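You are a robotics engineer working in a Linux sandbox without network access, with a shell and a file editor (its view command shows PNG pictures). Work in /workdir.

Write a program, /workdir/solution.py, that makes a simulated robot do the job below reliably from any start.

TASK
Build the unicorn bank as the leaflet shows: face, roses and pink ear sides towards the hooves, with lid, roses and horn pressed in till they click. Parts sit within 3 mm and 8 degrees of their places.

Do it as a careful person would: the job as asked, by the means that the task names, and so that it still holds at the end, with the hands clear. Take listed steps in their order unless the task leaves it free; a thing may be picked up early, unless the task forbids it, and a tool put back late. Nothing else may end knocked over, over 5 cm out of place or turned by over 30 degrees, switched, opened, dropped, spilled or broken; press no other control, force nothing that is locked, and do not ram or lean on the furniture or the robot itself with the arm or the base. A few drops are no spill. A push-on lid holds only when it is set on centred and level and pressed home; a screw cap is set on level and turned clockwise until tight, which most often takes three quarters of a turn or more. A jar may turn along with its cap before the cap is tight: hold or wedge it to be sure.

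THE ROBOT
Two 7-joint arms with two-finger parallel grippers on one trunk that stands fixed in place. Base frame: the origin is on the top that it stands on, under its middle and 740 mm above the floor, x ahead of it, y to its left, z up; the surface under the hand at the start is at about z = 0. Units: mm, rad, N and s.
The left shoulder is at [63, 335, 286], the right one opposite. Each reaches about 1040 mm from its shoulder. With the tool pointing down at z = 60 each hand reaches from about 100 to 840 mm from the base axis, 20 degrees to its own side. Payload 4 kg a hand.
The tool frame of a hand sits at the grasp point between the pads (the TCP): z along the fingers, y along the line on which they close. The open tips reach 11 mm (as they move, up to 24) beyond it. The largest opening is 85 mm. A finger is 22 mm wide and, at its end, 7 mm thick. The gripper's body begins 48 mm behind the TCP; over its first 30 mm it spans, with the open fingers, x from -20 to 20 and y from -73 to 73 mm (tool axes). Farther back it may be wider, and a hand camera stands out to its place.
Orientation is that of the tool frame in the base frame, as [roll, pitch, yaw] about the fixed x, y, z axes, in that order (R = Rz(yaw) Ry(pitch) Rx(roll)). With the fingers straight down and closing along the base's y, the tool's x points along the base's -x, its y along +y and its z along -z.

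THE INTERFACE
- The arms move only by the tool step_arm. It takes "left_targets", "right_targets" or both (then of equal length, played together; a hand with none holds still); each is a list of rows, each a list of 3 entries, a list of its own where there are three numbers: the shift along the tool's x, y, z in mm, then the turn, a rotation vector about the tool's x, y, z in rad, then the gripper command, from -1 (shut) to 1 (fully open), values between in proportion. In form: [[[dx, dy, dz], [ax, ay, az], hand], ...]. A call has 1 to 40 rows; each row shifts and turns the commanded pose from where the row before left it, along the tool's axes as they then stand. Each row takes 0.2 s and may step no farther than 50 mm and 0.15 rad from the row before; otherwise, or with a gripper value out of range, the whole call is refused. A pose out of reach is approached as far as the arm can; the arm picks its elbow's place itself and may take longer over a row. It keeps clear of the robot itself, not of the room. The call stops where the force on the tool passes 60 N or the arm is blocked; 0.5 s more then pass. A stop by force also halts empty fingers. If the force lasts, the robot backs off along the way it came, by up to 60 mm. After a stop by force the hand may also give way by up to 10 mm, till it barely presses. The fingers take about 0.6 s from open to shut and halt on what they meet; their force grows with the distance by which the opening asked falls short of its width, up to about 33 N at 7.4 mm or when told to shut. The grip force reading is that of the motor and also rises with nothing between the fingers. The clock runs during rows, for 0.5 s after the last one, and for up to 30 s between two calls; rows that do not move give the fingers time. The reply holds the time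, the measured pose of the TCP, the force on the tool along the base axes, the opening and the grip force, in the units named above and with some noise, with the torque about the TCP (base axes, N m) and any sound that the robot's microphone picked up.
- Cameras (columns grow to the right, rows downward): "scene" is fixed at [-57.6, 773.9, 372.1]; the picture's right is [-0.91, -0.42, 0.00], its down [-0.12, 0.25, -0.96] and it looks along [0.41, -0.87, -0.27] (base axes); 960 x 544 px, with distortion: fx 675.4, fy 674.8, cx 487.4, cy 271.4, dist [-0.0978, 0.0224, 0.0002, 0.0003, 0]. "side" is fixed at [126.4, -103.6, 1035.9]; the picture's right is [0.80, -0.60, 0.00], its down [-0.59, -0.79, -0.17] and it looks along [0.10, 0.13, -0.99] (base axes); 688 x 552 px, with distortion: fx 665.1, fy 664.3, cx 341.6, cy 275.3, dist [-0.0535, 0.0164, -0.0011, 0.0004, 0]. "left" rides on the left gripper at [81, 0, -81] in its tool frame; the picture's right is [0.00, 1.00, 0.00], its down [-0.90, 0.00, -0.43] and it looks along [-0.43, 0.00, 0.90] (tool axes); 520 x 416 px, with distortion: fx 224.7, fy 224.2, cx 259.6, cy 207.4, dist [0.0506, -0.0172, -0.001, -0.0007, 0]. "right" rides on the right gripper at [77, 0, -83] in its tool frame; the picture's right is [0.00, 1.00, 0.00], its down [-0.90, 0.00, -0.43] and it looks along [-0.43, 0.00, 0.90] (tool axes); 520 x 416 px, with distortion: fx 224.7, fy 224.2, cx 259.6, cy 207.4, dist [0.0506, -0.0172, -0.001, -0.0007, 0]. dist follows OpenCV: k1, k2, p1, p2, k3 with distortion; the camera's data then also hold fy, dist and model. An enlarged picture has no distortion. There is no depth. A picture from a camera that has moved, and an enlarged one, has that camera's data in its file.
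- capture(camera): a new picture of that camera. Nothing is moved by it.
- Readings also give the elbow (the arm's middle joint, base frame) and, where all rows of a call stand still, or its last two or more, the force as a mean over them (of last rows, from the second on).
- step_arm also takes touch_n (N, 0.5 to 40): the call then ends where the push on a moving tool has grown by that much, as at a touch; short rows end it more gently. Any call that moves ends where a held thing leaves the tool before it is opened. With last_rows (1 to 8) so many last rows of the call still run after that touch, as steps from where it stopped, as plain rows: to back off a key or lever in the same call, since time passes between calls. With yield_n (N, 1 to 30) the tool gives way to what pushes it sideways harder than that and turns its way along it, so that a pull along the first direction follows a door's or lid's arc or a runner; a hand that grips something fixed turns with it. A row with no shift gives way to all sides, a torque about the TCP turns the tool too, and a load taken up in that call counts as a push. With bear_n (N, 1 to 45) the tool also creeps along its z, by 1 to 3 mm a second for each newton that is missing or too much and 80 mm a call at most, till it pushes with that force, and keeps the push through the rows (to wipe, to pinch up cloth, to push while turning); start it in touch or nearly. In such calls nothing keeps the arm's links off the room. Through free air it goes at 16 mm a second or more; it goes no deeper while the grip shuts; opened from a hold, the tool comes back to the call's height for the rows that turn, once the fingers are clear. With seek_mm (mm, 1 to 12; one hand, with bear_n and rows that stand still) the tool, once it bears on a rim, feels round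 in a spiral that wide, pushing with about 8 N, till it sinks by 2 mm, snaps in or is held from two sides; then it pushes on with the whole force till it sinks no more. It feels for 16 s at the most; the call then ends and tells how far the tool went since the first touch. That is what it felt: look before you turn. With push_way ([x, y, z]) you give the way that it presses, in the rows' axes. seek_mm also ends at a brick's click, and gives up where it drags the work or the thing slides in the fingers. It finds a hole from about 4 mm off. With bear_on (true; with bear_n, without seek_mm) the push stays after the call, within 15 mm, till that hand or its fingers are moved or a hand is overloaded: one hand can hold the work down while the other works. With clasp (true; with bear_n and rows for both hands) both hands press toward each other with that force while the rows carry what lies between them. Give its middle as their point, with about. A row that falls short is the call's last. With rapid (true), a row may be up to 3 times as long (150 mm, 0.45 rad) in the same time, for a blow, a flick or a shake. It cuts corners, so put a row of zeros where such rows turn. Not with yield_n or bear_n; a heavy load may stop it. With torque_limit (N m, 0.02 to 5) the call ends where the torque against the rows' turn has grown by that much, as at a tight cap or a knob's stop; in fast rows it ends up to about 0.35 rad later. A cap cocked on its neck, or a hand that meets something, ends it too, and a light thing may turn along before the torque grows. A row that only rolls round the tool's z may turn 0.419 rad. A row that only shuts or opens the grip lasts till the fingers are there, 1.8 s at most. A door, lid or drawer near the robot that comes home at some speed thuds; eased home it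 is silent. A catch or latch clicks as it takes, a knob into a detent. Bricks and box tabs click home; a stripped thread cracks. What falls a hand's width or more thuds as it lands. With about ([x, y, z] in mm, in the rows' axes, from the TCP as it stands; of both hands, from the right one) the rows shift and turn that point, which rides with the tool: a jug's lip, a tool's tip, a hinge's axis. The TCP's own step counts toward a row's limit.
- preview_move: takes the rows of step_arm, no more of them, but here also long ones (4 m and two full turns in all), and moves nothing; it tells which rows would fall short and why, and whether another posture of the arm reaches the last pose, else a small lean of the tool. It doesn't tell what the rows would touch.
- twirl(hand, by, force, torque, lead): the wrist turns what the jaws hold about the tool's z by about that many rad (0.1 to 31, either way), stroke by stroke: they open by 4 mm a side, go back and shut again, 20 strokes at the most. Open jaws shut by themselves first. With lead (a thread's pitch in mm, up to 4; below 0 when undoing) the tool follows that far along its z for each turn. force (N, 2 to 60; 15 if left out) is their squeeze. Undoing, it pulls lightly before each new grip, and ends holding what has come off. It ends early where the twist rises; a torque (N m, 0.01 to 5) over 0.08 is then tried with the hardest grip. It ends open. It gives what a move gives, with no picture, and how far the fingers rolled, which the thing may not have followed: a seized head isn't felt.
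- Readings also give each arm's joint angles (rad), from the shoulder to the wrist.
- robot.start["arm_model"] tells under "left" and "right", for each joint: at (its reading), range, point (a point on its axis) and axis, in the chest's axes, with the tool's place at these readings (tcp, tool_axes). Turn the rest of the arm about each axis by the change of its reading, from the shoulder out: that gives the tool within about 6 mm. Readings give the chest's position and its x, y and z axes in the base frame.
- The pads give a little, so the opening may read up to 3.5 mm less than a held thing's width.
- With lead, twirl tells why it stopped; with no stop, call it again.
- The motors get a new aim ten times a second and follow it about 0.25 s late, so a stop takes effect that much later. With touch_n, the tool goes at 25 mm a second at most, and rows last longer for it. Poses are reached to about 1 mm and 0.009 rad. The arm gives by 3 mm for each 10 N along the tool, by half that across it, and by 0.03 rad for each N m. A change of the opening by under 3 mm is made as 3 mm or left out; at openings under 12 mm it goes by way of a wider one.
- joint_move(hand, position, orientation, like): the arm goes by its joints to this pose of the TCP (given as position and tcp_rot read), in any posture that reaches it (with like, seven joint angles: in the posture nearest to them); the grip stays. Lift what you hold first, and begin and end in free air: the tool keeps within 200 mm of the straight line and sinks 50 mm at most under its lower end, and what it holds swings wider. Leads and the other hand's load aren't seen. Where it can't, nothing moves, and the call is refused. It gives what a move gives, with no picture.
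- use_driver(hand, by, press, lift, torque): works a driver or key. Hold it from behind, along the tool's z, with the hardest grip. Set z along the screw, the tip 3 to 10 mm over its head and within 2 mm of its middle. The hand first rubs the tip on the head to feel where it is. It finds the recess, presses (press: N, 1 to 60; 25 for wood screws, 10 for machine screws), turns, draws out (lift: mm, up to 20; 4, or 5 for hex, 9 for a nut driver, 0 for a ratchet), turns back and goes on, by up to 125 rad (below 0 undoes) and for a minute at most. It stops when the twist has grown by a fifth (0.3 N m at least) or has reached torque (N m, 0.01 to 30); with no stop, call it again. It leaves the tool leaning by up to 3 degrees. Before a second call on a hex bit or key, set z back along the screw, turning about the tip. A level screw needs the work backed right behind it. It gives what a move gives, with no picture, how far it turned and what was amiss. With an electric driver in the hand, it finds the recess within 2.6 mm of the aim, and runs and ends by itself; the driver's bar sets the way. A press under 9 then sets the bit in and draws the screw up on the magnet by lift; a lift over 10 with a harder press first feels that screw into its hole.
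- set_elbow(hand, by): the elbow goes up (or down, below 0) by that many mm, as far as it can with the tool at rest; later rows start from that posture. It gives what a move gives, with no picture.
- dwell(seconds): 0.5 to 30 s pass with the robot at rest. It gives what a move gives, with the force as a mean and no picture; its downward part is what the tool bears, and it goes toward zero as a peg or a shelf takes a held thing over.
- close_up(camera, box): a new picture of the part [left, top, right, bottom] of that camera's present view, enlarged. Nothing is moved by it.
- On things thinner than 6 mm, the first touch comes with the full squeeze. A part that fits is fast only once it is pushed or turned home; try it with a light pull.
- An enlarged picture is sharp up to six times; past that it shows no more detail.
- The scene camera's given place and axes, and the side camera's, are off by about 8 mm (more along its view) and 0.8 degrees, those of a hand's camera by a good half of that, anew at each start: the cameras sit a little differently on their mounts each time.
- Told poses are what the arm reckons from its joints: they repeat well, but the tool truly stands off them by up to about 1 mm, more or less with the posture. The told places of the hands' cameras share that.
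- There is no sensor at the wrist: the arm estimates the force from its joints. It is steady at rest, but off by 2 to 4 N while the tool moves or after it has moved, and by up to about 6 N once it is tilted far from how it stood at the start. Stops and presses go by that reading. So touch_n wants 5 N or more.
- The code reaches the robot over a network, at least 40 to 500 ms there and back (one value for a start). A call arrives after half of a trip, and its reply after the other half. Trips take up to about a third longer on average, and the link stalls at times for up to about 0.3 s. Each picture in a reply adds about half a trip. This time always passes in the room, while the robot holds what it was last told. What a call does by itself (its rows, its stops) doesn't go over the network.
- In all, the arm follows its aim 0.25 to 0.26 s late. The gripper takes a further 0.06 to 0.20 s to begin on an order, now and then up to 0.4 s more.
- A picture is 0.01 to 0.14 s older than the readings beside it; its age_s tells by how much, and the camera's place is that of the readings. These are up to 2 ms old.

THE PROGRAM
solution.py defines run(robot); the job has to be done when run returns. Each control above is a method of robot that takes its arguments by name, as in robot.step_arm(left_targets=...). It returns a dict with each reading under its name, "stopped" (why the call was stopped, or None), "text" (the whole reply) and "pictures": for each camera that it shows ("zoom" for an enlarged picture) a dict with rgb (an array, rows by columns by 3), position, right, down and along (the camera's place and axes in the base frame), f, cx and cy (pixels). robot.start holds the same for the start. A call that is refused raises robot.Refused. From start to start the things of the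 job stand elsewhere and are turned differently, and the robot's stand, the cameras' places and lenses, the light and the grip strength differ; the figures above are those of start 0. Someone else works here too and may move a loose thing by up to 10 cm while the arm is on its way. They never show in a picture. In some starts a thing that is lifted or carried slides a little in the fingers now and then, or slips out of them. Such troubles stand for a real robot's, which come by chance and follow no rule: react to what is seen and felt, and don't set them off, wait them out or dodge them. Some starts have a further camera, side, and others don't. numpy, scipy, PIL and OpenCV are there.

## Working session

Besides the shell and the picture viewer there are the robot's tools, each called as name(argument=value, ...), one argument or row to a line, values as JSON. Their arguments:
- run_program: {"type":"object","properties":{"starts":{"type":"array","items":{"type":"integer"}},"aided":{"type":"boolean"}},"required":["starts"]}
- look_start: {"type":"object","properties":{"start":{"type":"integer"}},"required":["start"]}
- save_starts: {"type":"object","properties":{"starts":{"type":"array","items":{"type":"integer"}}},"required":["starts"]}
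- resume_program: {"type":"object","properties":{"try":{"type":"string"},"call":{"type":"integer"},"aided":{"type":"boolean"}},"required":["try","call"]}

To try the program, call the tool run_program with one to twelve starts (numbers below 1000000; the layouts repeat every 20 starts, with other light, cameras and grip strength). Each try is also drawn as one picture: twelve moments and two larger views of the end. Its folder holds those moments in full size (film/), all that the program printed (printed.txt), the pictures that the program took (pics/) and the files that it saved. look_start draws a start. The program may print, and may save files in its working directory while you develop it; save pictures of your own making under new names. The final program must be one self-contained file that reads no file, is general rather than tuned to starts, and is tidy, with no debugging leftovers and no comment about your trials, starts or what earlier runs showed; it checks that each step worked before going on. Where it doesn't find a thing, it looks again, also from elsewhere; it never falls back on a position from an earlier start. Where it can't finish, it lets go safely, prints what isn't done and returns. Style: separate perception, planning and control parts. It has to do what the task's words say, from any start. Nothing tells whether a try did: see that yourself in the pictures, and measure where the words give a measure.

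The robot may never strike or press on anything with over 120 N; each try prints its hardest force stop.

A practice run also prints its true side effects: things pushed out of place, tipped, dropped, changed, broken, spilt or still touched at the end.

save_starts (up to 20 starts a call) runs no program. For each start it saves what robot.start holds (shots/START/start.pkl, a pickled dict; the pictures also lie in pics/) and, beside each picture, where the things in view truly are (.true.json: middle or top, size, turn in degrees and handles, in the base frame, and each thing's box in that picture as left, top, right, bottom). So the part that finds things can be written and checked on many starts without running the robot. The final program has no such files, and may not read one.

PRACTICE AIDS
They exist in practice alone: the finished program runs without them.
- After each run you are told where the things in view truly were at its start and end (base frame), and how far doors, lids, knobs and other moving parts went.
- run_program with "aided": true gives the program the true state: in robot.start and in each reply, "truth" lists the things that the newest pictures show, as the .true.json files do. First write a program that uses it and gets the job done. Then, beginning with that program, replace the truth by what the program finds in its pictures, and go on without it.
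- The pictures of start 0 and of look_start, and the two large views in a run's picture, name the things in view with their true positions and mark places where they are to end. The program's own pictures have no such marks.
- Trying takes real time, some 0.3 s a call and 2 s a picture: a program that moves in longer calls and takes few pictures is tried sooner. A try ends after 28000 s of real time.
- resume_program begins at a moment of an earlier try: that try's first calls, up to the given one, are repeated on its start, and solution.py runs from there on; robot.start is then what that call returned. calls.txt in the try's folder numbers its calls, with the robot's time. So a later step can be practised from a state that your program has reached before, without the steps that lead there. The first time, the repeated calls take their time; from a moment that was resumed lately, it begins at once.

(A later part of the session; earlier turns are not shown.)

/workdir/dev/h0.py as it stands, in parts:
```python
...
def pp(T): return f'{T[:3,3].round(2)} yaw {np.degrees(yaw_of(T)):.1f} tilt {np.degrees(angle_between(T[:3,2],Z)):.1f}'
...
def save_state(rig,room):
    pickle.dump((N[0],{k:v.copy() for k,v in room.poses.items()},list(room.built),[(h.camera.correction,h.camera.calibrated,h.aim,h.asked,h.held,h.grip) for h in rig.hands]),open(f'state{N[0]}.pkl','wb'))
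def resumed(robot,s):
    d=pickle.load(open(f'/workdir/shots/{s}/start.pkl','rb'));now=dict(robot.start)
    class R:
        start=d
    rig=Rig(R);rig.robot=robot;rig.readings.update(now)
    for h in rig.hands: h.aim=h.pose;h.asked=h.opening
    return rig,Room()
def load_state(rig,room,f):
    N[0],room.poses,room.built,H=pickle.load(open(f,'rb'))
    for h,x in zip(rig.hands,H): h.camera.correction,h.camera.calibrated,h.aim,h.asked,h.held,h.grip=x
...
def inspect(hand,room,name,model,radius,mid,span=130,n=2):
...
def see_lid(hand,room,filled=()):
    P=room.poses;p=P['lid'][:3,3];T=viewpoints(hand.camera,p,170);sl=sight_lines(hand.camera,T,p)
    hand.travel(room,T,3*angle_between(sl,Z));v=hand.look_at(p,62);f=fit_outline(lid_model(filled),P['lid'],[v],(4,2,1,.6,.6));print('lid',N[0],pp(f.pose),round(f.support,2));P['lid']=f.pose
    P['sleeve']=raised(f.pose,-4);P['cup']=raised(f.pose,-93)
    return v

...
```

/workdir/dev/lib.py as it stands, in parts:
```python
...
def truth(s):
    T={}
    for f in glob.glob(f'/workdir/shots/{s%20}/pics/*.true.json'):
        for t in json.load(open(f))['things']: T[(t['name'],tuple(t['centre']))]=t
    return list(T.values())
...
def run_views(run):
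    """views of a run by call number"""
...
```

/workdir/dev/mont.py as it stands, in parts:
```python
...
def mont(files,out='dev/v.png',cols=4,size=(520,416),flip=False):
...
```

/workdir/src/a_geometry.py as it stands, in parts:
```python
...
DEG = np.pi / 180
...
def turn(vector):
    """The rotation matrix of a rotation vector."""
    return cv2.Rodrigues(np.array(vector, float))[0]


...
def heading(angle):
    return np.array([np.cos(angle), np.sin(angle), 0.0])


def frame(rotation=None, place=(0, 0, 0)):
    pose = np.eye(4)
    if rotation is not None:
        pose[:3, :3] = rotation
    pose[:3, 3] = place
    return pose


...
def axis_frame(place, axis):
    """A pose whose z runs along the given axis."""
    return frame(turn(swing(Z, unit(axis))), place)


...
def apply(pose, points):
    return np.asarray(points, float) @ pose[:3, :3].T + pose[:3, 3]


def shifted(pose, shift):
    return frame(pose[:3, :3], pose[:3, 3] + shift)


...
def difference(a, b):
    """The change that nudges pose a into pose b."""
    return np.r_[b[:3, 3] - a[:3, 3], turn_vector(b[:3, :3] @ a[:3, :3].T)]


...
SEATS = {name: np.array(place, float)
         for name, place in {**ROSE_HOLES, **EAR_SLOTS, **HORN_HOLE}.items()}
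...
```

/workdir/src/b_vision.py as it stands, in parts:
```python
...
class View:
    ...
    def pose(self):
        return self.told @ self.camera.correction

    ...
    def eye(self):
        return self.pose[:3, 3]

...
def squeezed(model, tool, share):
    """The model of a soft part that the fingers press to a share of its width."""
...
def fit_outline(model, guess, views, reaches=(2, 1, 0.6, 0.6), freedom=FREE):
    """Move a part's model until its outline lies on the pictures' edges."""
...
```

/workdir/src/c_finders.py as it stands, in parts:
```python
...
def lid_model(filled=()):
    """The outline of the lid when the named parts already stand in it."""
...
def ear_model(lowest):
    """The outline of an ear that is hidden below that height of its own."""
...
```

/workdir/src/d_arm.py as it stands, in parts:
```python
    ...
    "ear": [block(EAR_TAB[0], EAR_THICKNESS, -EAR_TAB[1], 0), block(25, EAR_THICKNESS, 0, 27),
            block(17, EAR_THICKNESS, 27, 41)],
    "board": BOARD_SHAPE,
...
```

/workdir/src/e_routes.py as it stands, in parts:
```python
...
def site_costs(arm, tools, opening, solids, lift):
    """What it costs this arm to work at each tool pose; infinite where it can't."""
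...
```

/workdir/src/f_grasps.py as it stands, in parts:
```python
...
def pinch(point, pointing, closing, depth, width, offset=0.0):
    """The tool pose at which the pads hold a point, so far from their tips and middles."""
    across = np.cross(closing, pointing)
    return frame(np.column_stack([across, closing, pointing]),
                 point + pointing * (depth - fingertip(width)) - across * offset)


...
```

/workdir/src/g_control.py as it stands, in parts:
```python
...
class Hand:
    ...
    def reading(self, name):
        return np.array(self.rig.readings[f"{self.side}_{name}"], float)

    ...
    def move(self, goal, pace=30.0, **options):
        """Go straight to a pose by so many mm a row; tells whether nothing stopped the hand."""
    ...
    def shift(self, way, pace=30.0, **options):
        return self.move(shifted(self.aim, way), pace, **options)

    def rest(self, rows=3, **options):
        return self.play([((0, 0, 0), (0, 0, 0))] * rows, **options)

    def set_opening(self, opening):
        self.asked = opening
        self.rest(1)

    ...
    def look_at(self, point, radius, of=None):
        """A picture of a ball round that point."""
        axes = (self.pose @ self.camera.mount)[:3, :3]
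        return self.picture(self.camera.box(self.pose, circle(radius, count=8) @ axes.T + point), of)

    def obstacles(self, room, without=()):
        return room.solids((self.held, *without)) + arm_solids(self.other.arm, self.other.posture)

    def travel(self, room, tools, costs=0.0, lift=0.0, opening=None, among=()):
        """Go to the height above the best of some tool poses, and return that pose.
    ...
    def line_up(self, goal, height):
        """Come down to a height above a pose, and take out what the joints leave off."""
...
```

```bash
cd /workdir && cat dev/x4.py dev/x6.py dev/x7.py dev/x10.py dev/route.py dev/build.py dev/mont.py
```

```text
def run(robot):
    rig,room,V=setup(robot);hand=rig.hands[0];P=room.poses
    calib(hand,room)
    P['cup']=best_fit(map(find_cup,V[2:])).pose;P['sleeve']=best_fit(find_sleeve(v,P['cup']) for v in V[2:]).pose
    # sleeve
    vs=[]
    for i in range(3):
        p=P['sleeve'][:3,3]-40*Z;T=viewpoints(hand.camera,p,240);sl=sight_lines(hand.camera,T,p)
        c=blocked_sight(hand.camera,T,p,room.solids(['sleeve']))+6*np.abs(angle_between(sl,Z)-40*DEG)
        for v in vs: c=c+3*np.maximum(0,110*DEG-angle_between(sl*[1,1,0],(v.eye-p)*[1,1,0]))
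        hand.travel(room,T,c);vs.append(hand.look_at(p,85));f=fit_outline(sleeve_outline,P['sleeve'],vs,(5,3,2,1,.6))
        P['sleeve'],n=find_face(vs,f.pose);print('sleeve',N[0],pp(P['sleeve']),round(f.support,2),n)
        if n==2: break
    goal=P['cup']@frame(place=Z*(CUP_HEIGHT+15))
    G,c=grasp_plan(hand,room,'sleeve',list(sleeve_grasps()),goal,30,['cup'])
    hand.asked=30;hand.rest(1)
    tool=hand.travel(room,P['sleeve']@G,c,70,30,['sleeve']);g=inverse(P['sleeve'])@tool
    v=hand.look_at(P['sleeve'][:3,3],65);f=fit_outline(sleeve_outline,P['sleeve'],[v]+vs);print('gate',N[0],pp(f.pose),round(f.support,2));P['sleeve']=f.pose
    hand.move(raised(f.pose@g,25));print(hand.move(f.pose@g,5,touch_n=8));hand.set_opening(0);hand.rest(3);print('width',hand.opening,hand.reading('finger_force'))
    hand.held='sleeve';hand.grip=inverse(hand.pose)@f.pose;hand.shift(70*Z,15)
    def inhand(model,r):
        T=hand.pose@hand.grip;v=hand.look_at(T[:3,3],r,hand.held);f=fit_outline(model,T,[v],(4,2,1,.6,.6));print('in hand',N[0],difference(T,f.pose),round(f.support,2));hand.grip=inverse(hand.pose)@f.pose
    inhand(sleeve_outline,65)
    tool=goal@inverse(hand.grip);hand.travel(room,tool[None],0,115,12,['cup'])
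    hand.move(shifted(hand.aim,-75*unit(tool[:3,0]*[1,1,0])));v=hand.look_at(P['cup'][:3,3]+50*Z,90)
    f=fit_outline(cup_outline,P['cup'],[v],(5,3,2,1,.6),STANDING);print('cup',N[0],pp(P['cup']),'->',pp(f.pose),round(f.support,2));P['cup']=f.pose
    inhand(sleeve_outline,65)
    goal=P['cup']@frame(place=Z*(CUP_HEIGHT+15));tool=goal@inverse(hand.grip)
    hand.move(raised(tool,100));hand.line_up(tool,76);print('lined',difference(hand.pose,raised(tool,76)))
    for d,pace in((12,1.5),(30,4),(34,4)):
        ok=hand.shift(-d*Z,pace,touch_n=6);print(ok,pp(hand.pose@hand.grip),hand.force)
        if not ok: break
    inhand(sleeve_outline,65)
    hand.set_opening(24);hand.rest(3);hand.held=None;hand.shift(80*Z)
    v=hand.look_at(P['cup'][:3,3]+80*Z,75);f=fit_outline(sleeve_outline,P['cup']@frame(place=Z*89),[v],(4,2,1,.6));print('sleeve on',N[0],pp(f.pose),round(f.support,2));P['sleeve']=f.pose
    # lid
    goal=P['cup']@frame(place=Z*LID_SEAT)
    G,c=grasp_plan(hand,room,'lid',list(lid_grasps()),goal,26,[])
    tool=hand.travel(room,P['lid']@G,c,70,24);g=inverse(P['lid'])@tool
    v=hand.look_at(P['lid'][:3,3],65);f=fit_outline(lid_model(),P['lid'],[v]);print('gate',N[0],pp(f.pose),round(f.support,2));P['lid']=f.pose
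    hand.move(raised(f.pose@g,30));print(hand.move(f.pose@g,5,touch_n=8));hand.set_opening(0);hand.rest(3);print('width',hand.opening,hand.reading('finger_force'))
    hand.held='lid';hand.grip=inverse(hand.pose)@f.pose;hand.shift(70*Z,15)
    inhand(lid_model(),65)
    tool=goal@inverse(hand.grip);hand.travel(room,tool[None],0,80,12)
    hand.move(shifted(hand.aim,-75*unit(tool[:3,0]*[1,1,0])));v=hand.look_at(P['sleeve'][:3,3],70)
    f=fit_outline(sleeve_outline,P['sleeve'],[v],(5,3,2,1,.6));print('sleeve',N[0],pp(f.pose),round(f.support,2))
    inhand(lid_model(),65)
    goal[:2,3]=f.pose[:2,3];tool=goal@inverse(hand.grip)
    hand.move(raised(tool,50));hand.line_up(tool,15);print('lined',difference(hand.pose,raised(tool,15)))
    ok=hand.shift(-20*Z,1,touch_n=6);print(ok,pp(hand.pose@hand.grip),hand.force)
    for i in range(6):
        hand.shift(-2*Z,1);hand.rest(3);print(N[0],pp(hand.pose@hand.grip),hand.force)
        if hand.force[2]>35: break
    inhand(lid_model(),65)
    hand.set_opening(24);hand.rest(3);hand.held=None;hand.shift(80*Z)
    v=hand.look_at(goal[:3,3],65);f=fit_outline(lid_model(),goal,[v],(4,2,1,.6));print('lid on',N[0],pp(f.pose),round(f.support,2));P['lid']=f.pose
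    pickle.dump((P,[h.camera.correction for h in rig.hands]),open('state.pkl','wb'))
def run(robot):
    rig,room=resumed(robot,17);hand=rig.hands[0];P=room.poses;N[0]=55
    hand.camera.correction=nudged(np.eye(4),np.array([-3.213,0.212,3.945,-0.0068,-0.0048,-0.004]));hand.camera.calibrated=True
    P.update(leaflet=level_frame((477,90,0),-np.pi/2),rack=level_frame((314,-100,0),-97*DEG),board=level_frame((314,339,0),3*DEG),cup=level_frame((339.47,83.48,0),-87.5*DEG),sleeve=level_frame((339.47,83.48,89),-87.5*DEG),lid=level_frame((236.16,335.06,22.3),-158*DEG))
    for n in EAR_STANDS: P[n]=P['rack']@frame(place=EAR_STANDS[n])
    v=hand.look_at(P['lid'][:3,3],65);f=fit_outline(lid_model(),P['lid'],[v]);print('gate',N[0],pp(f.pose),round(f.support,2));P['lid']=f.pose
    g=min((g for g,c in lid_grasps()),key=lambda g:norm(difference(f.pose@g,hand.pose)[3:]))
    hand.move(raised(f.pose@g,30));print(hand.move(f.pose@g,5,touch_n=8));hand.set_opening(4);hand.rest(3);print('width',hand.opening,hand.reading('finger_force'))
    hand.held='lid';hand.grip=inverse(hand.pose)@f.pose
    def inhand():
        T=hand.pose@hand.grip;v=hand.look_at(T[:3,3],65,'lid')
        f,s=max(((fit_outline(sq(lid_model(),s),T,[v],(3,2,1,.6,.6)),s) for s in hand.opening/8+np.arange(-.03,.031,.01)),key=lambda t:t[0].support)
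        print('in hand',N[0],s,hand.opening,hand.reading('finger_force'),difference(T,f.pose),round(f.support,2))
    inhand();hand.shift(70*Z,15);inhand()
    goal=P['cup']@frame(place=Z*LID_SEAT)
    tool=goal@inverse(hand.grip);hand.travel(room,tool[None],0,80,12)
    inhand()
    hand.move(raised(tool,50));hand.line_up(tool,15);print('lined',difference(hand.pose,raised(tool,15)));save_state(rig,room)
    ok=hand.shift(-20*Z,1,touch_n=6);print(ok,pp(hand.pose@hand.grip),hand.force)
    inhand()
    hand.set_opening(24);hand.rest(3);hand.held=None;hand.shift(70*Z)
    v=hand.look_at(goal[:3,3],65);f=fit_outline(lid_model(),goal,[v],(8,4,2,1,.6));print('lid on',N[0],pp(f.pose),round(f.support,2));P['lid']=f.pose
    save_state(rig,room)
    hand.set_opening(0);tool=frame(hand.aim[:3,:3],apply(f.pose,(0,-6,fingertip(0))))
    hand.move(raised(tool,40));hand.move(raised(tool,6));hand.rest(3);print(hand.force)
    ok=hand.shift(-10*Z,1,touch_n=5)
    for i in range(9):
        hand.rest(3);print(N[0],hand.pose[2,3]-fingertip(0),hand.force)
        if hand.force[2]>40: break
        hand.shift(-2*Z,1)
    hand.shift(80*Z)
    v=hand.look_at(goal[:3,3],65);f=fit_outline(lid_model(),goal,[v],(8,4,2,1,.6));print('lid on',N[0],pp(f.pose),round(f.support,2));P['lid']=f.pose
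    save_state(rig,room)
def run(robot):
    rig,room=resumed(robot,17);load_state(rig,room,'/workdir/runs/019_start17/state107.pkl');hand=rig.hands[0];P=room.poses;N[0]=105
    P['lid']=level_frame((339.5,82.5,93),-87.6*DEG)
    hand.aim=hand.pose;hand.set_opening(85);see_lid(hand,room)
    name='blue';model=peg_model(name)
    find_peg(hand,room,name,(179,213,10));vs=inspect(hand,room,name,model,24,3)
    down=apply(inverse(P[name]),P[name][:3,3]-Z);roll=np.arctan2(down[1],down[0])
    S=[(s,side) for s in(45,55,65,75,90) for side in(1,-1)]
    G=np.array([peg_pinch(roll,s*DEG,side,11*np.sin(s*DEG)-4.5,7.5-11*np.cos(s*DEG)) for s,side in S])
    c=[]
    for g,sl in zip(G,S):
        goals=np.array([P['lid']@level_frame(SEATS[name]+Z*5.5,a*DEG)@g for a in range(0,360,15)])
        c.append(site_costs(hand.arm,goals,19,hand.obstacles(room),60).min());print(sl,apply(g,81*X).round(),c[-1],site_costs(hand.arm,(P[name]@g)[None],30,hand.obstacles(room,[name]),60))
    hand.set_opening(32)
    tool=hand.travel(room,P[name]@G,np.array(c),60,30,[name]);g=inverse(P[name])@tool;print(g)
    v=hand.look_at(apply(P[name],3*Z),24);f=fit_outline(model,P[name],vs+[v]);print('gate',N[0],difference(P[name],f.pose),round(f.support,2))
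    hand.line_up(tool,18);print(hand.move(tool,3,touch_n=8),difference(tool,hand.pose));save_state(rig,room)
    hand.set_opening(14);hand.rest(3);print('width',hand.opening,hand.reading('finger_force'),hand.force)
    hand.held=name;hand.grip=inverse(hand.pose)@P[name]
    def inhand():
        T=hand.pose@hand.grip;v=hand.look_at(apply(T,3*Z),24,name);f=fit_outline(model,T,[v],(3,2,1,.6,.6))
        print('in hand',N[0],hand.opening,hand.reading('finger_force'),(inverse(hand.pose)@f.pose-hand.grip)[:3,2:].T,round(f.support,2))
    inhand();hand.shift(60*Z,15);inhand()
    goals=np.array([P['lid']@level_frame(SEATS[name]+Z*5.5,a*DEG)@inverse(hand.grip) for a in range(0,360,15)])
    tool=raised(hand.travel(room,goals,0,60,19),5.5);inhand()
    v=hand.look_at(P['lid'][:3,3],62);f=fit_outline(lid_model(),P['lid'],[v]);print('lid',N[0],pp(f.pose),round(f.support,2))
    hand.line_up(tool,3);print('lined',difference(hand.pose,raised(tool,3)));inhand();save_state(rig,room)
    ok=hand.shift(-8.3*Z,.7,touch_n=5);hand.rest(3);print(ok,apply(inverse(P['lid']),(hand.pose@hand.grip)[:3,3])-SEATS[name],hand.force);inhand()
    save_state(rig,room)
    hand.set_opening(25);hand.rest(2);hand.held=None;hand.shift(60*Z);hand.set_opening(85)
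    P[name]=P['lid']@frame(place=SEATS[name]+3*Z);inspect(hand,room,name,model,24,3);print(apply(inverse(P['lid']),P[name][:3,3])-SEATS[name]);save_state(rig,room)
    hand.set_opening(0);T=np.array([frame(R,apply(P['lid'],SEATS[name]+Z*(16+fingertip(0)))) for R in tilted_tools(range(0,360,15),[0])])
    tool=hand.travel(room,T,0,50,0,['lid','sleeve','cup',name]);hand.move(raised(tool,12));hand.rest(3);print(hand.force)
    for i in range(14):
        hand.shift(-2*Z,1);r=hand.rest(3);print(N[0],hand.pose[2,3]-fingertip(0)-P['lid'][2,3],hand.force,r.get('heard'))
        if hand.force[2]>25: break
    hand.shift(50*Z);hand.set_opening(85);inspect(hand,room,name,model,24,3);print(apply(inverse(P['lid']),P[name][:3,3])-SEATS[name]);save_state(rig,room)
def run(robot):
    rig,room=resumed(robot,17);load_state(rig,room,'/workdir/runs/023_start17/state139.pkl');hand=rig.hands[0];P=room.poses;N[0]=139;hand.aim=hand.pose
    name='blue';model=peg_model(name);hand.shift(40*Z);inhand(hand,model,22,3,24)
    v=hand.look_at(P['lid'][:3,3],62);f=fit_outline(lid_model(),P['lid'],[v]);print('lid',N[0],pp(f.pose),round(f.support,2));P['lid']=f.pose
    def goal():
        T=hand.pose@hand.grip;G=frame(turn(swing(T[:3,2],Z))@T[:3,:3],apply(P['lid'],SEATS[name]+Z*11));return G@inverse(hand.grip)
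    tool=goal();hand.line_up(tool,3);print('lined',difference(hand.pose,raised(tool,3)));inhand(hand,model,22,3,24);save_state(rig,room)
    for d in(3,2,2,2):
        ok=hand.shift(-d*Z,.7,touch_n=5);hand.rest(3);print(ok,apply(inverse(P['lid']),(hand.pose@hand.grip)[:3,3])-SEATS[name],hand.force,hand.opening)
        if not ok: break
    inhand(hand,model,22,3,24)
    hand.set_opening(27);hand.rest(2);v=hand.look_at(apply(hand.pose@hand.grip,3*Z),24,name);f=fit_outline(model,hand.pose@hand.grip,[v],(6,4,3,2,1,.6));print('released',apply(inverse(P['lid']),f.pose[:3,3])-SEATS[name],f.pose[:3,2],f.support)
    hand.held=None;hand.shift(60*Z);hand.set_opening(85)
    P[name]=f.pose;inspect(hand,room,name,model,24,3);print(apply(inverse(P['lid']),P[name][:3,3])-SEATS[name]);save_state(rig,room)
    press(hand,room,name,16);inspect(hand,room,name,model,24,3);print(apply(inverse(P['lid']),P[name][:3,3])-SEATS[name]);save_state(rig,room)
from lib import *
ad,sol,sph,(start,tools,costs,opening,lift),near=pickle.load(open(sys.argv[1]+'/route.pkl','rb'))
arm=Arm.__new__(Arm);arm.__dict__=ad;sol=[Solid(*s) for s in sol];near=[Solid(*s) for s in near]
r=Router(arm,sol,opening,[]);r.spheres=sph
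P,W=posture_costs(arm,tools,sol,lift);H=hand_costs(tools,opening,near+column_of(arm),lift)
i=(W.min(1)+H+costs).argmin();print('start',start,r.clearance(start[None]),'\n',tools[i],W[i].min(),H[i])
for h in (0,lift):
    p,e,s=arm.postures(raised(tools[i:i+1],h));k=np.argsort(-s[0])[:3];print(p[0,k],s[0,k],e[0,k])
    for so in sol:
        g=gaps(limb_spheres(arm,e[0,k],(raised(tools[i],h)[:3,3]-310*tools[i,:3,2])),[so]).min(-1)
        if g.min()<5: print('  limb',so.pose[:3,3],so.half,g)
for so in near:
    g=min(gaps(carried(tools[i:i+1],sp),[so]).min() for sp in (HAND_BODY,finger_points(opening)))
    if g<3: print('  hand',so.pose[:3,3],so.half,so.radius,g)
goal=arm.exact(P[i,W[i].argmin()],raised(tools[i],lift));print(goal,r.clearance(np.linspace(start,goal,12)),r.route(start,goal))
D=r.detours(start,goal);print(len(D),[(r.passable(start,d),r.passable(d,goal)) for d in D])
q=np.linspace(start,goal,12);T,e,w=arm.place(q);print(T[:,:3,3].round().T,w.round().T)
for so in sol:
    g=min(gaps(carried(T,sph),[so]).min(),gaps(limb_spheres(arm,e,w),[so]).min())
    if g<3: print('  hit',so.pose[:3,3],so.half,so.radius,g)
import glob,sys
files=sorted(glob.glob('/workdir/src/[a-y]_*.py'))+sys.argv[1:]
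open('/workdir/solution.py','w').write('\n\n'.join(open(f).read().rstrip('\n')+'\n' for f in files))
import sys,glob,cv2,numpy as np
def mont(files,out='dev/v.png',cols=4,size=(520,416),flip=False):
    ims=[]
    for f in files:
        im=cv2.imread(f) if isinstance(f,str) else f
        s=min(size[0]/im.shape[1],size[1]/im.shape[0]); 
        if abs(s-1)>.03: im=cv2.resize(im,None,fx=s,fy=s,interpolation=cv2.INTER_AREA)
        t=np.zeros((size[1],size[0],3),np.uint8); im=im[:size[1],:size[0]]; t[:im.shape[0],:im.shape[1]]=im
        if isinstance(f,str): cv2.putText(t,f.split('/')[-1][:-4],(2,12),0,.45,(0,255,0),1)
        ims.append(t)
    while len(ims)%cols: ims.append(np.zeros_like(ims[0]))
    cv2.imwrite(out,np.vstack([np.hstack(ims[i:i+cols]) for i in range(0,len(ims),cols)]))
if __name__=='__main__':
    cols=int(sys.argv[1]); w=int(sys.argv[2]); mont(sys.argv[3:],cols=cols,size=(w,int(w*.8)))
```

View /workdir/start0/pics/000_side.png

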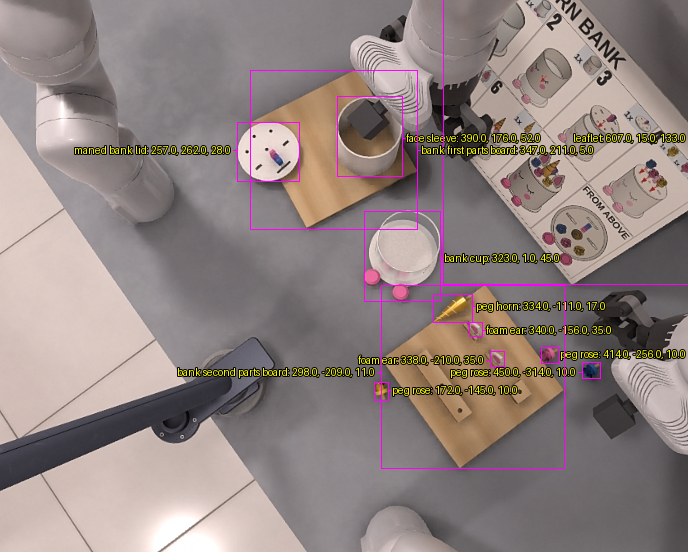

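View /workdir/start0/pics/000_scene.png

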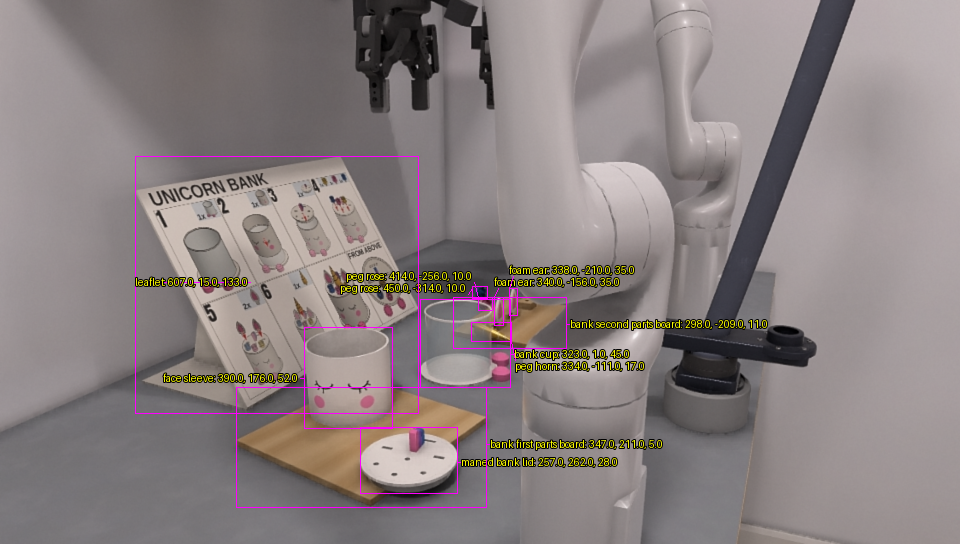

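```bash
cd /workdir && cat > dev/t18.py <<'E'
from lib import *
for s in range(20):
    print('==',s)
    for t in sorted(truth(s),key=lambda t:t['name']):
        if any(k in t['name'] for k in('rose','horn','ear','second','cup','lid')):
            print('  ',t['name'][-8:],t['centre'],{k:v for k,v in t.items() if k in('yaw','tilt')},end=';')
    print()
print(truth(0)[0]);print([t for t in truth(0) if 'rose' in t['name']][0])
E
python3 dev/t18.py | sed "s/'yaw': /y/g;s/'tilt': /t/g;s/\.0//g;s/   / /g"; ls runs | tail -50 | tr '\n' ' '
```

```text
== 0
 bank cup [323, 1, 45] {y-65, t0}; ts board [298, -209, 11] {y-92, t0}; foam ear [340, -156, 35] {y-92, t0}; foam ear [338, -210, 35] {y-92, t0}; bank lid [257, 262, 28] {y-174, t0}; peg horn [334, -111, 17] {y177, t102}; peg rose [450, -314, 10] {y-97, t86}; peg rose [414, -256, 10] {y-103, t86}; peg rose [172, -145, 10] {y-14, t85};
== 1
 bank cup [320, -22, 45] {y-87, t0}; ts board [325, -255, 11] {y-90, t0}; foam ear [365, -200, 35] {y-90, t0}; foam ear [365, -255, 35] {y-90, t0}; bank lid [216, 209, 27] {y157, t11}; peg horn [217, -248, 14] {y178, t80}; peg rose [181, -289, 10] {y-20, t86}; peg rose [247, -298, 19] {y14, t86}; peg rose [270, -136, 10] {y5, t86};
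== 2
 bank cup [275, 100, 45] {y-90, t0}; ts board [275, -105, 11] {y-90, t0}; foam ear [315, -50, 35] {y-90, t0}; foam ear [315, -105, 35] {y-90, t0}; bank lid [176, 253, 26] {y105, t10}; peg horn [342, 10, 12] {y50, t85}; peg rose [364, -194, 19] {y-74, t86}; peg rose [139, -20, 10] {y-142, t86}; peg rose [356, -243, 10] {y10, t86};
== 3
 bank cup [334, 164, 45] {y-103, t0}; ts board [325, -48, 11] {y-92, t0}; foam ear [367, 5, 35] {y-92, t0}; foam ear [365, -50, 35] {y-92, t0}; bank lid [413, 462, 28] {y43, t0}; peg horn [421, -53, 17] {y-87, t102}; peg rose [229, -69, 19] {y6, t86}; peg rose [449, 200, 10] {y58, t86}; peg rose [260, -130, 19] {y68, t86};
== 4
 bank cup [290, 7, 45] {y-81, t0}; ts board [289, -216, 11] {y-93, t0}; foam ear [332, -163, 35] {y-93, t0}; foam ear [329, -218, 35] {y-93, t0}; bank lid [259, 157, 28] {y71, t0}; peg horn [255, -329, 12] {y-45, t86}; peg rose [451, -172, 10] {y94, t86}; peg rose [402, 138, 14] {y-1, t180}; peg rose [408, -135, 10] {y169, t86};
== 5
 bank cup [263, -57, 45] {y-83, t0}; ts board [257, -254, 11] {y-95, t0}; foam ear [302, -203, 35] {y-95, t0}; foam ear [297, -257, 35] {y-95, t0}; bank lid [124, 122, 26] {y-134, t10}; peg horn [131, -96, 8] {y78, t102}; peg rose [397, -288, 10] {y-173, t86}; peg rose [363, -107, 10] {y162, t86}; peg rose [373, -223, 11] {y-92, t46};
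== 6
 bank cup [248, 20, 45] {y-93, t0}; ts board [238, -179, 11] {y-87, t0}; foam ear [275, -122, 35] {y-87, t0}; foam ear [278, -177, 35] {y-87, t0}; bank lid [207, 251, 28] {y6, t0}; peg horn [404, -93, 8] {y-116, t102}; peg rose [220, 131, 19] {y-7, t86}; peg rose [144, -67, 10] {y7, t53}; peg rose [142, -116, 19] {y-177, t86};
== 7
 bank cup [325, -50, 45] {y-90, t0}; ts board [300, -228, 11] {y-84, t0}; foam ear [334, -170, 35] {y-84, t0}; foam ear [339, -224, 35] {y-84, t0}; bank lid [148, 97, 19] {y-168, t0}; peg horn [239, -352, 12] {y-46, t87}; peg rose [388, 162, 19] {y31, t86}; peg rose [425, 6, 10] {y-123, t86}; peg rose [392, -315, 19] {y108, t86};
== 8
 bank cup [311, 158, 45] {y-112, t0}; ts board [325, -55, 11] {y-90, t0}; foam ear [365, 0, 35] {y-90, t0}; foam ear [365, -55, 35] {y-90, t0}; bank lid [235, 337, 28] {y-118, t0}; peg horn [500, -63, 8] {y-94, t102}; peg rose [451, -37, 10] {y65, t86}; peg rose [195, 53, 10] {y-178, t86}; peg rose [455, 52, 10] {y-121, t86};
== 9
 bank cup [356, 21, 45] {y-91, t0}; ts board [303, -169, 11] {y-85, t0}; foam ear [338, -111, 35] {y-85, t0}; foam ear [343, -166, 35] {y-85, t0}; bank lid [372, 200, 28] {y-56, t0}; peg horn [155, -78, 8] {y-153, t102}; peg rose [460, -136, 10] {y-85, t86}; peg rose [187, -151, 10] {y16, t86}; peg rose [197, -271, 10] {y-6, t86};
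== 10
 bank cup [259, 127, 45] {y-84, t0}; ts board [275, -55, 11] {y-90, t0}; foam ear [315, 0, 35] {y-90, t0}; foam ear [315, -55, 35] {y-90, t0}; bank lid [214, 355, 28] {y136, t0}; peg horn [381, 63, 8] {y-35, t102}; peg rose [189, -87, 19] {y-59, t86}; peg rose [237, 237, 11] {y178, t42}; peg rose [139, -102, 10] {y-115, t86};
== 11
 bank cup [342, 30, 45] {y-90, t0}; ts board [325, -155, 11] {y-90, t0}; foam ear [365, -100, 35] {y-90, t0}; foam ear [365, -155, 35] {y-90, t0}; bank lid [224, 214, 28] {y-92, t0}; peg horn [406, -249, 17] {y-115, t102}; peg rose [184, -217, 10] {y127, t86}; peg rose [204, -160, 14] {y-106, t180}; peg rose [443, -164, 14] {y88, t180};
== 12
 bank cup [290, -28, 45] {y-91, t0}; ts board [325, -255, 11] {y-90, t0}; foam ear [365, -200, 35] {y-90, t0}; foam ear [365, -255, 35] {y-90, t0}; bank lid [190, 173, 28] {y146, t0}; peg horn [351, -132, 8] {y13, t102}; peg rose [454, -346, 10] {y-177, t86}; peg rose [184, -165, 10] {y-28, t86}; peg rose [228, -283, 19] {y18, t86};
== 13
 bank cup [303, 104, 45] {y-70, t0}; ts board [325, -105, 11] {y-90, t0}; foam ear [365, -50, 35] {y-90, t0}; foam ear [365, -105, 35] {y-90, t0}; bank lid [321, 256, 28] {y-166, t0}; peg horn [460, -117, 8] {y-48, t102}; peg rose [196, 231, 11] {y-80, t93}; peg rose [215, -146, 11] {y-85, t93}; peg rose [188, -105, 10] {y101, t86};
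== 14
 bank cup [362, -35, 45] {y-91, t0}; ts board [301, -243, 11] {y-88, t0}; foam ear [339, -187, 35] {y-88, t0}; foam ear [341, -242, 35] {y-88, t0}; bank lid [219, 177, 28] {y-127, t0}; peg horn [291, -155, 17] {y59, t102}; peg rose [382, -390, 10] {y-89, t86}; peg rose [240, -156, 19] {y73, t86}; peg rose [321, -329, 19] {y8, t86};
== 15
 bank cup [319, 150, 45] {y-83, t0}; ts board [299, -43, 11] {y-85, t0}; foam ear [334, 16, 35] {y-85, t0}; foam ear [339, -39, 35] {y-85, t0}; bank lid [232, 383, 28] {y159, t0}; peg horn [435, -138, 8] {y124, t102}; peg rose [278, -186, 10] {y-22, t86}; peg rose [448, 2, 10] {y34, t86}; peg rose [203, -67, 19] {y-178, t86};
== 16
 bank cup [298, -8, 45] {y-75, t0}; ts board [325, -205, 11] {y-90, t0}; foam ear [365, -150, 35] {y-90, t0}; foam ear [365, -205, 35] {y-90, t0}; bank lid [199, 150, 25] {y86, t9}; peg horn [438, -199, 13] {y5, t83}; peg rose [437, 146, 10] {y47, t86}; peg rose [185, -217, 10] {y-73, t86}; peg rose [442, -153, 10] {y165, t86};
== 17
 bank cup [331, 85, 45] {y-88, t0}; ts board [314, -100, 11] {y-97, t0}; foam ear [361, -50, 35] {y-97, t0}; foam ear [354, -105, 35] {y-97, t0}; bank lid [236, 336, 28] {y-158, t0}; peg horn [382, -105, 17] {y130, t102}; peg rose [179, 213, 10] {y-10, t86}; peg rose [206, -14, 10] {y62, t86}; peg rose [323, -46, 19] {y-52, t86};
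== 18
 bank cup [305, 34, 45] {y-75, t0}; ts board [289, -173, 11] {y-76, t0}; foam ear [314, -110, 35] {y-76, t0}; foam ear [328, -163, 35] {y-76, t0}; bank lid [251, 212, 28] {y-81, t0}; peg horn [221, -225, 17] {y-116, t102}; peg rose [437, -31, 10] {y-73, t86}; peg rose [181, -198, 10] {y-161, t86}; peg rose [457, -232, 10] {y75, t86};
== 19
 bank cup [330, 158, 45] {y-100, t0}; ts board [314, -48, 11] {y-90, t0}; foam ear [354, 7, 35] {y-90, t0}; foam ear [354, -48, 35] {y-90, t0}; bank lid [280, 334, 28] {y11, t0}; peg horn [335, -210, 8] {y-7, t102}; peg rose [297, 81, 10] {y99, t85}; peg rose [403, -130, 19] {y87, t87}; peg rose [238, -140, 19] {y91, t86};
{'name': 'bank cup', 'centre': [323, 1, 45], 'size': [108, 124, 90], y-65, t0, 'foot_top_z': [0, 90], 'box': [184, 72, 252, 156]}
{'name': 'peg rose', 'centre': [450, -314, 10], 'size': [22, 21, 27], y-97, t86, 'foot_top_z': [-2, 21], 'box': [61, 174, 75, 188]}
002_start17 003_start17 004_start17 005_start17 006_start17 007_start0 007_start1 007_start2 007_start3 007_start4 007_start5 007_start6 007_start7 007_start8 007_start9 008_start0 009_start0 009_start1 010_start12 010_start16 010_start18 010_start2 010_start4 010_start5 010_start7 010_start9 011_start5 012_start17 013_start17 014_start17 014_start9 015_start17 015_start9 016_start17 017_start17 018_start17 019_start17 020_start17 021_start17 022_start17 023_start17 024_start17 025_start17 
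```

```bash
cd /workdir && cat > dev/x11.py <<'E'
def run(robot):
    rig,room=resumed(robot,17);load_state(rig,room,'/workdir/runs/025_start17/state199.pkl');hand=rig.hands[0];P=room.poses;N[0]=199;hand.aim=hand.pose
    P['blue']=P['lid']@frame(place=SEATS['blue']);see_lid(hand,room,['blue'])
    P['pink']=frame(place=(323,-46,14));P['horn']=axis_frame((395,-120,19),heading(130*DEG))
    for name,mode in(('left ear','face'),('right ear','edge')):
        inspect(hand,room,name,ear_model(1),32,18,170);print(pp(P[name]))
        if mode=='face':
            G=np.array([pinch(Z*22,turn(Y*s*25*DEG)@-Z,s*Y*k,11,2) for s in(1,-1) for k in(1,-1)]);G=G[[g[2,0]<0 for g in G]];op,ask=18,0
        else:
            G=np.array([pinch(Z*12,turn(X*35*DEG)@-Z,s*X,5,22) for s in(1,-1)]);G=G[[g[2,0]<0 for g in G]];op,ask=33,19
        c=site_costs(hand.arm,P['lid']@frame(place=SEATS[name]+Z*6)@G,op,hand.obstacles(room),60);print(c)
        hand.set_opening(op);tool=hand.travel(room,P[name]@G,np.minimum(c,9),60,op,[name])
        hand.line_up(tool,35);print(hand.move(tool,4,touch_n=8),difference(tool,hand.pose))
        hand.set_opening(ask);hand.rest(3);print('width',hand.opening,hand.reading('finger_force'),hand.force)
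        hand.held=name;hand.grip=inverse(hand.pose)@P[name]
        for i in range(4):
            hand.shift(4*Z,1.5);hand.rest(2);print(hand.force,hand.opening)
        hand.shift(44*Z,10)
        def ih():
            T=hand.pose@hand.grip;v=hand.look_at(apply(T,13*Z),34,name);f=fit_outline(squeezed(ear_model(-20),hand.pose,min(1,hand.opening/(4 if mode=='face' else 24.6))),T,[v],(2,1.5,1,.6,.6))
            print('in hand',N[0],difference(np.eye(4),inverse(T)@f.pose),f.support)
            if mode=='edge': hand.grip=inverse(hand.pose)@f.pose
        ih()
        goal=lambda:P['lid']@frame(place=SEATS[name]+Z*12)@inverse(hand.grip)
        hand.travel(room,goal()[None],0,60,op)
        v=hand.look_at(P['lid'][:3,3],62);f=fit_outline(lid_model(['blue']),P['lid'],[v]);print('lid',N[0],pp(f.pose),round(f.support,2));P['lid']=f.pose;ih()
        save_state(rig,room)
        for off in ([(2,0,0),(0,1.6,0),(1.2,0,0),(0,.9,0),(0,0,0)] if mode=='face' else [(0,0,0)]):
            tool=shifted(goal(),P['lid'][:3,:3]@off);hand.line_up(tool,3);hand.rest(2);f0=hand.force
            ok=hand.shift(-9*Z,.7,touch_n=5);hand.rest(3);print(off,ok,apply(inverse(P['lid']),(hand.pose@hand.grip)[:3,3])-SEATS[name],hand.force-f0,hand.opening);ih()
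            if ok: break
            hand.shift(5*Z,2)
        hand.set_opening(op);hand.rest(2);hand.held=None;hand.shift(60*Z);hand.set_opening(85)
        P[name]=P['lid']@frame(place=SEATS[name]+Z*2);inspect(hand,room,name,ear_model(1),32,18,170);print(difference(np.eye(4),inverse(P['lid']@frame(place=SEATS[name]))@P[name]))
        save_state(rig,room)
E
sed -i 's/block(17, EAR_THICKNESS, 27, 41)/block(17, EAR_THICKNESS, 27, 39)/' src/d_arm.py; python3 dev/build.py dev/h0.py dev/x11.py; tail -5 runs/025_start17/calls.txt
```

```text
195 304.1 s step_arm
196 306.7 s joint_move
197 306.8 s close_up
198 309.5 s joint_move
199 309.6 s close_up
```

resume_program(
  try="025_start17",
  call=199,
)

```text
start 17: the program ran to its end; ended at 471 s after 110 calls; force stops 0; side effects: none; picture: runs/026_start17/film.png
truly, at the start (base frame, mm): bank cup middle [331.0, 85.0, 45.0], turned -88.0 degrees; face sleeve middle [373.0, 451.0, 49.0], turned -26.0 degrees; foam ear middle [361.0, -50.0, 35.0], turned -97.0 degrees; foam ear middle [354.0, -105.0, 35.0], turned -97.0 degrees; maned bank lid middle [236.0, 336.0, 28.0], turned -158.0 degrees; peg rose middle [179.0, 213.0, 10.0], turned -10.0 degrees; peg rose middle [206.0, -14.0, 10.0], turned 62.0 degrees; peg rose middle [323.0, -46.0, 19.0], turned -52.0 degrees; peg horn middle [382.0, -105.0, 17.0], turned 130.0 degrees; bank first parts board middle [314.0, 339.0, 5.0], turned -87.0 degrees; bank second parts board middle [314.0, -100.0, 11.0], turned -97.0 degrees; leaflet middle [575.0, 89.0, 133.0], turned -90.0 degrees
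truly, at the end (base frame, mm): bank cup middle [331.0, 86.0, 45.0], turned -86.0 degrees; face sleeve middle [340.0, 86.0, 47.0], turned -86.0 degrees; foam ear middle [346.0, 115.0, 109.0], turned -87.0 degrees; foam ear middle [350.0, 57.0, 109.0], turned -84.0 degrees; maned bank lid middle [339.0, 86.0, 100.0], turned -86.0 degrees; peg rose middle [315.0, 110.0, 97.0], turned -46.0 degrees; peg rose middle [206.0, -14.0, 10.0], turned 62.0 degrees; peg rose middle [322.0, -46.0, 19.0], turned -52.0 degrees; peg horn middle [382.0, -104.0, 17.0], turned 94.0 degrees; leaflet middle [575.0, 89.0, 133.0], turned -90.0 degrees; bank second parts board middle [314.0, -100.0, 11.0], turned -97.0 degrees; bank first parts board middle [313.0, 339.0, 5.0], turned -87.0 degrees
lid 201 [339.9   79.74  94.48] yaw -88.7 tilt 0.4 0.97
left ear 203 [360.128 -50.975  21.219] [0.014 0.013 1.   ] 0.87
left ear 206 [360.878 -50.752  20.686] [0.02  0.017 1.   ] 0.79
[360.88 -50.75  20.69] yaw -96.5 tilt 1.5
[1.21  1.554]
True [-1.027 -0.061 -0.155  0.001 -0.002 -0.004]
width 3.1 38.7 [ 0.3 -2.6 -0.6]
[ 1.5 -3.2 -1.8] 3.1
[ 0.7 -2.5 -1.9] 3.1
[ 0.9 -1.6 -3. ] 3.1
[ 0.3 -0.7 -2.7] 3.1
in hand 227 [ 6.843  0.394  5.954 -0.027  0.205 -0.026] 0.7252747252747253
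lid 229 [339.58  79.72  94.32] yaw -88.7 tilt 0.3 0.98
in hand 230 [-0.044  0.138  0.293 -0.016  0.054 -0.051] 0.7346938775510204
   # 238 step_arm ["stopped in row 10 (left hand): the force on the tool changed by as much as was asked; the commanded pose now lies on the row's line, as far along as the tool got"]
(2, 0, 0) False [ 2.052 -0.406 11.87 ] [0.6 0.1 0. ] 3.1
in hand 240 [-1.645 -1.506 -1.595 -0.04   0.069  0.055] 0.3404255319148936
(0, 1.6, 0) True [-0.139  0.983  6.881] [ 0.9 -0.2 -0.6] 3.1
in hand 251 [-1.209  0.239 -0.74  -0.009 -0.029 -0.058] 0.6296296296296297
left ear 257 [348.384 109.259  93.852] [0.017 0.041 0.999] 0.81
left ear 260 [347.534 107.872  95.223] [0.01  0.018 1.   ] 0.79
[ 1.144 -0.385  1.041 -0.009 -0.014 -0.047]
right ear 262 [ 353.419 -107.87    19.285] [-0.01  -0.022  1.   ] 0.99
right ear 266 [ 353.114 -108.415   19.093] [-0.003 -0.009  1.   ] 0.43
[ 353.11 -108.41   19.09] yaw -96.2 tilt 0.5
[3.49]
True [-0.496  0.52  -0.021 -0.005 -0.003 -0.002]
width 22.1 11.8 [ 2.1  0.8 -0.3]
[ 2.1 -0.1 -1.3] 22.1
[ 1.8 -0.8 -2.2] 22.1
[ 2.2 -0.7 -1.4] 22.1
[ 1.4 -0.8 -1.5] 22.1
in hand 287 [-0.547  0.814  2.465  0.015  0.059  0.058] 0.6956521739130435
lid 289 [339.78  79.98  94.41] yaw -88.7 tilt 0.2 0.88
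in hand 290 [ 0.508  0.861 -0.345  0.08  -0.005 -0.065] 0.7988505747126436
(0, 0, 0) True [ 0.104 -0.154  6.691] [ 0.8  0.  -1.1] 22.1
in hand 300 [-0.569 -0.11   0.269 -0.009  0.003  0.003] 0.8043478260869565
right ear 306 [353.353  54.835  92.383] [-0.026 -0.004  1.   ] 0.23
right ear 309 [353.312  54.908  92.291] [-0.004  0.006  1.   ] 0.32
[-3.737  3.974 -2.154  0.007 -0.004  0.094]
```

```bash
cd /workdir && cat > dev/t19.py <<'E'
from lib import *
V=run_views('runs/026_start17');print(list(V))
mont([V[k].file for k in (203,206,227,229,230,240,251,257,262,266,287,289,290,300,306,309)],cols=4,size=(470,376))
E
python3 dev/t19.py
```

```text
[201, 203, 206, 227, 229, 230, 240, 251, 257, 260, 262, 266, 287, 289, 290, 300, 306, 309]
```

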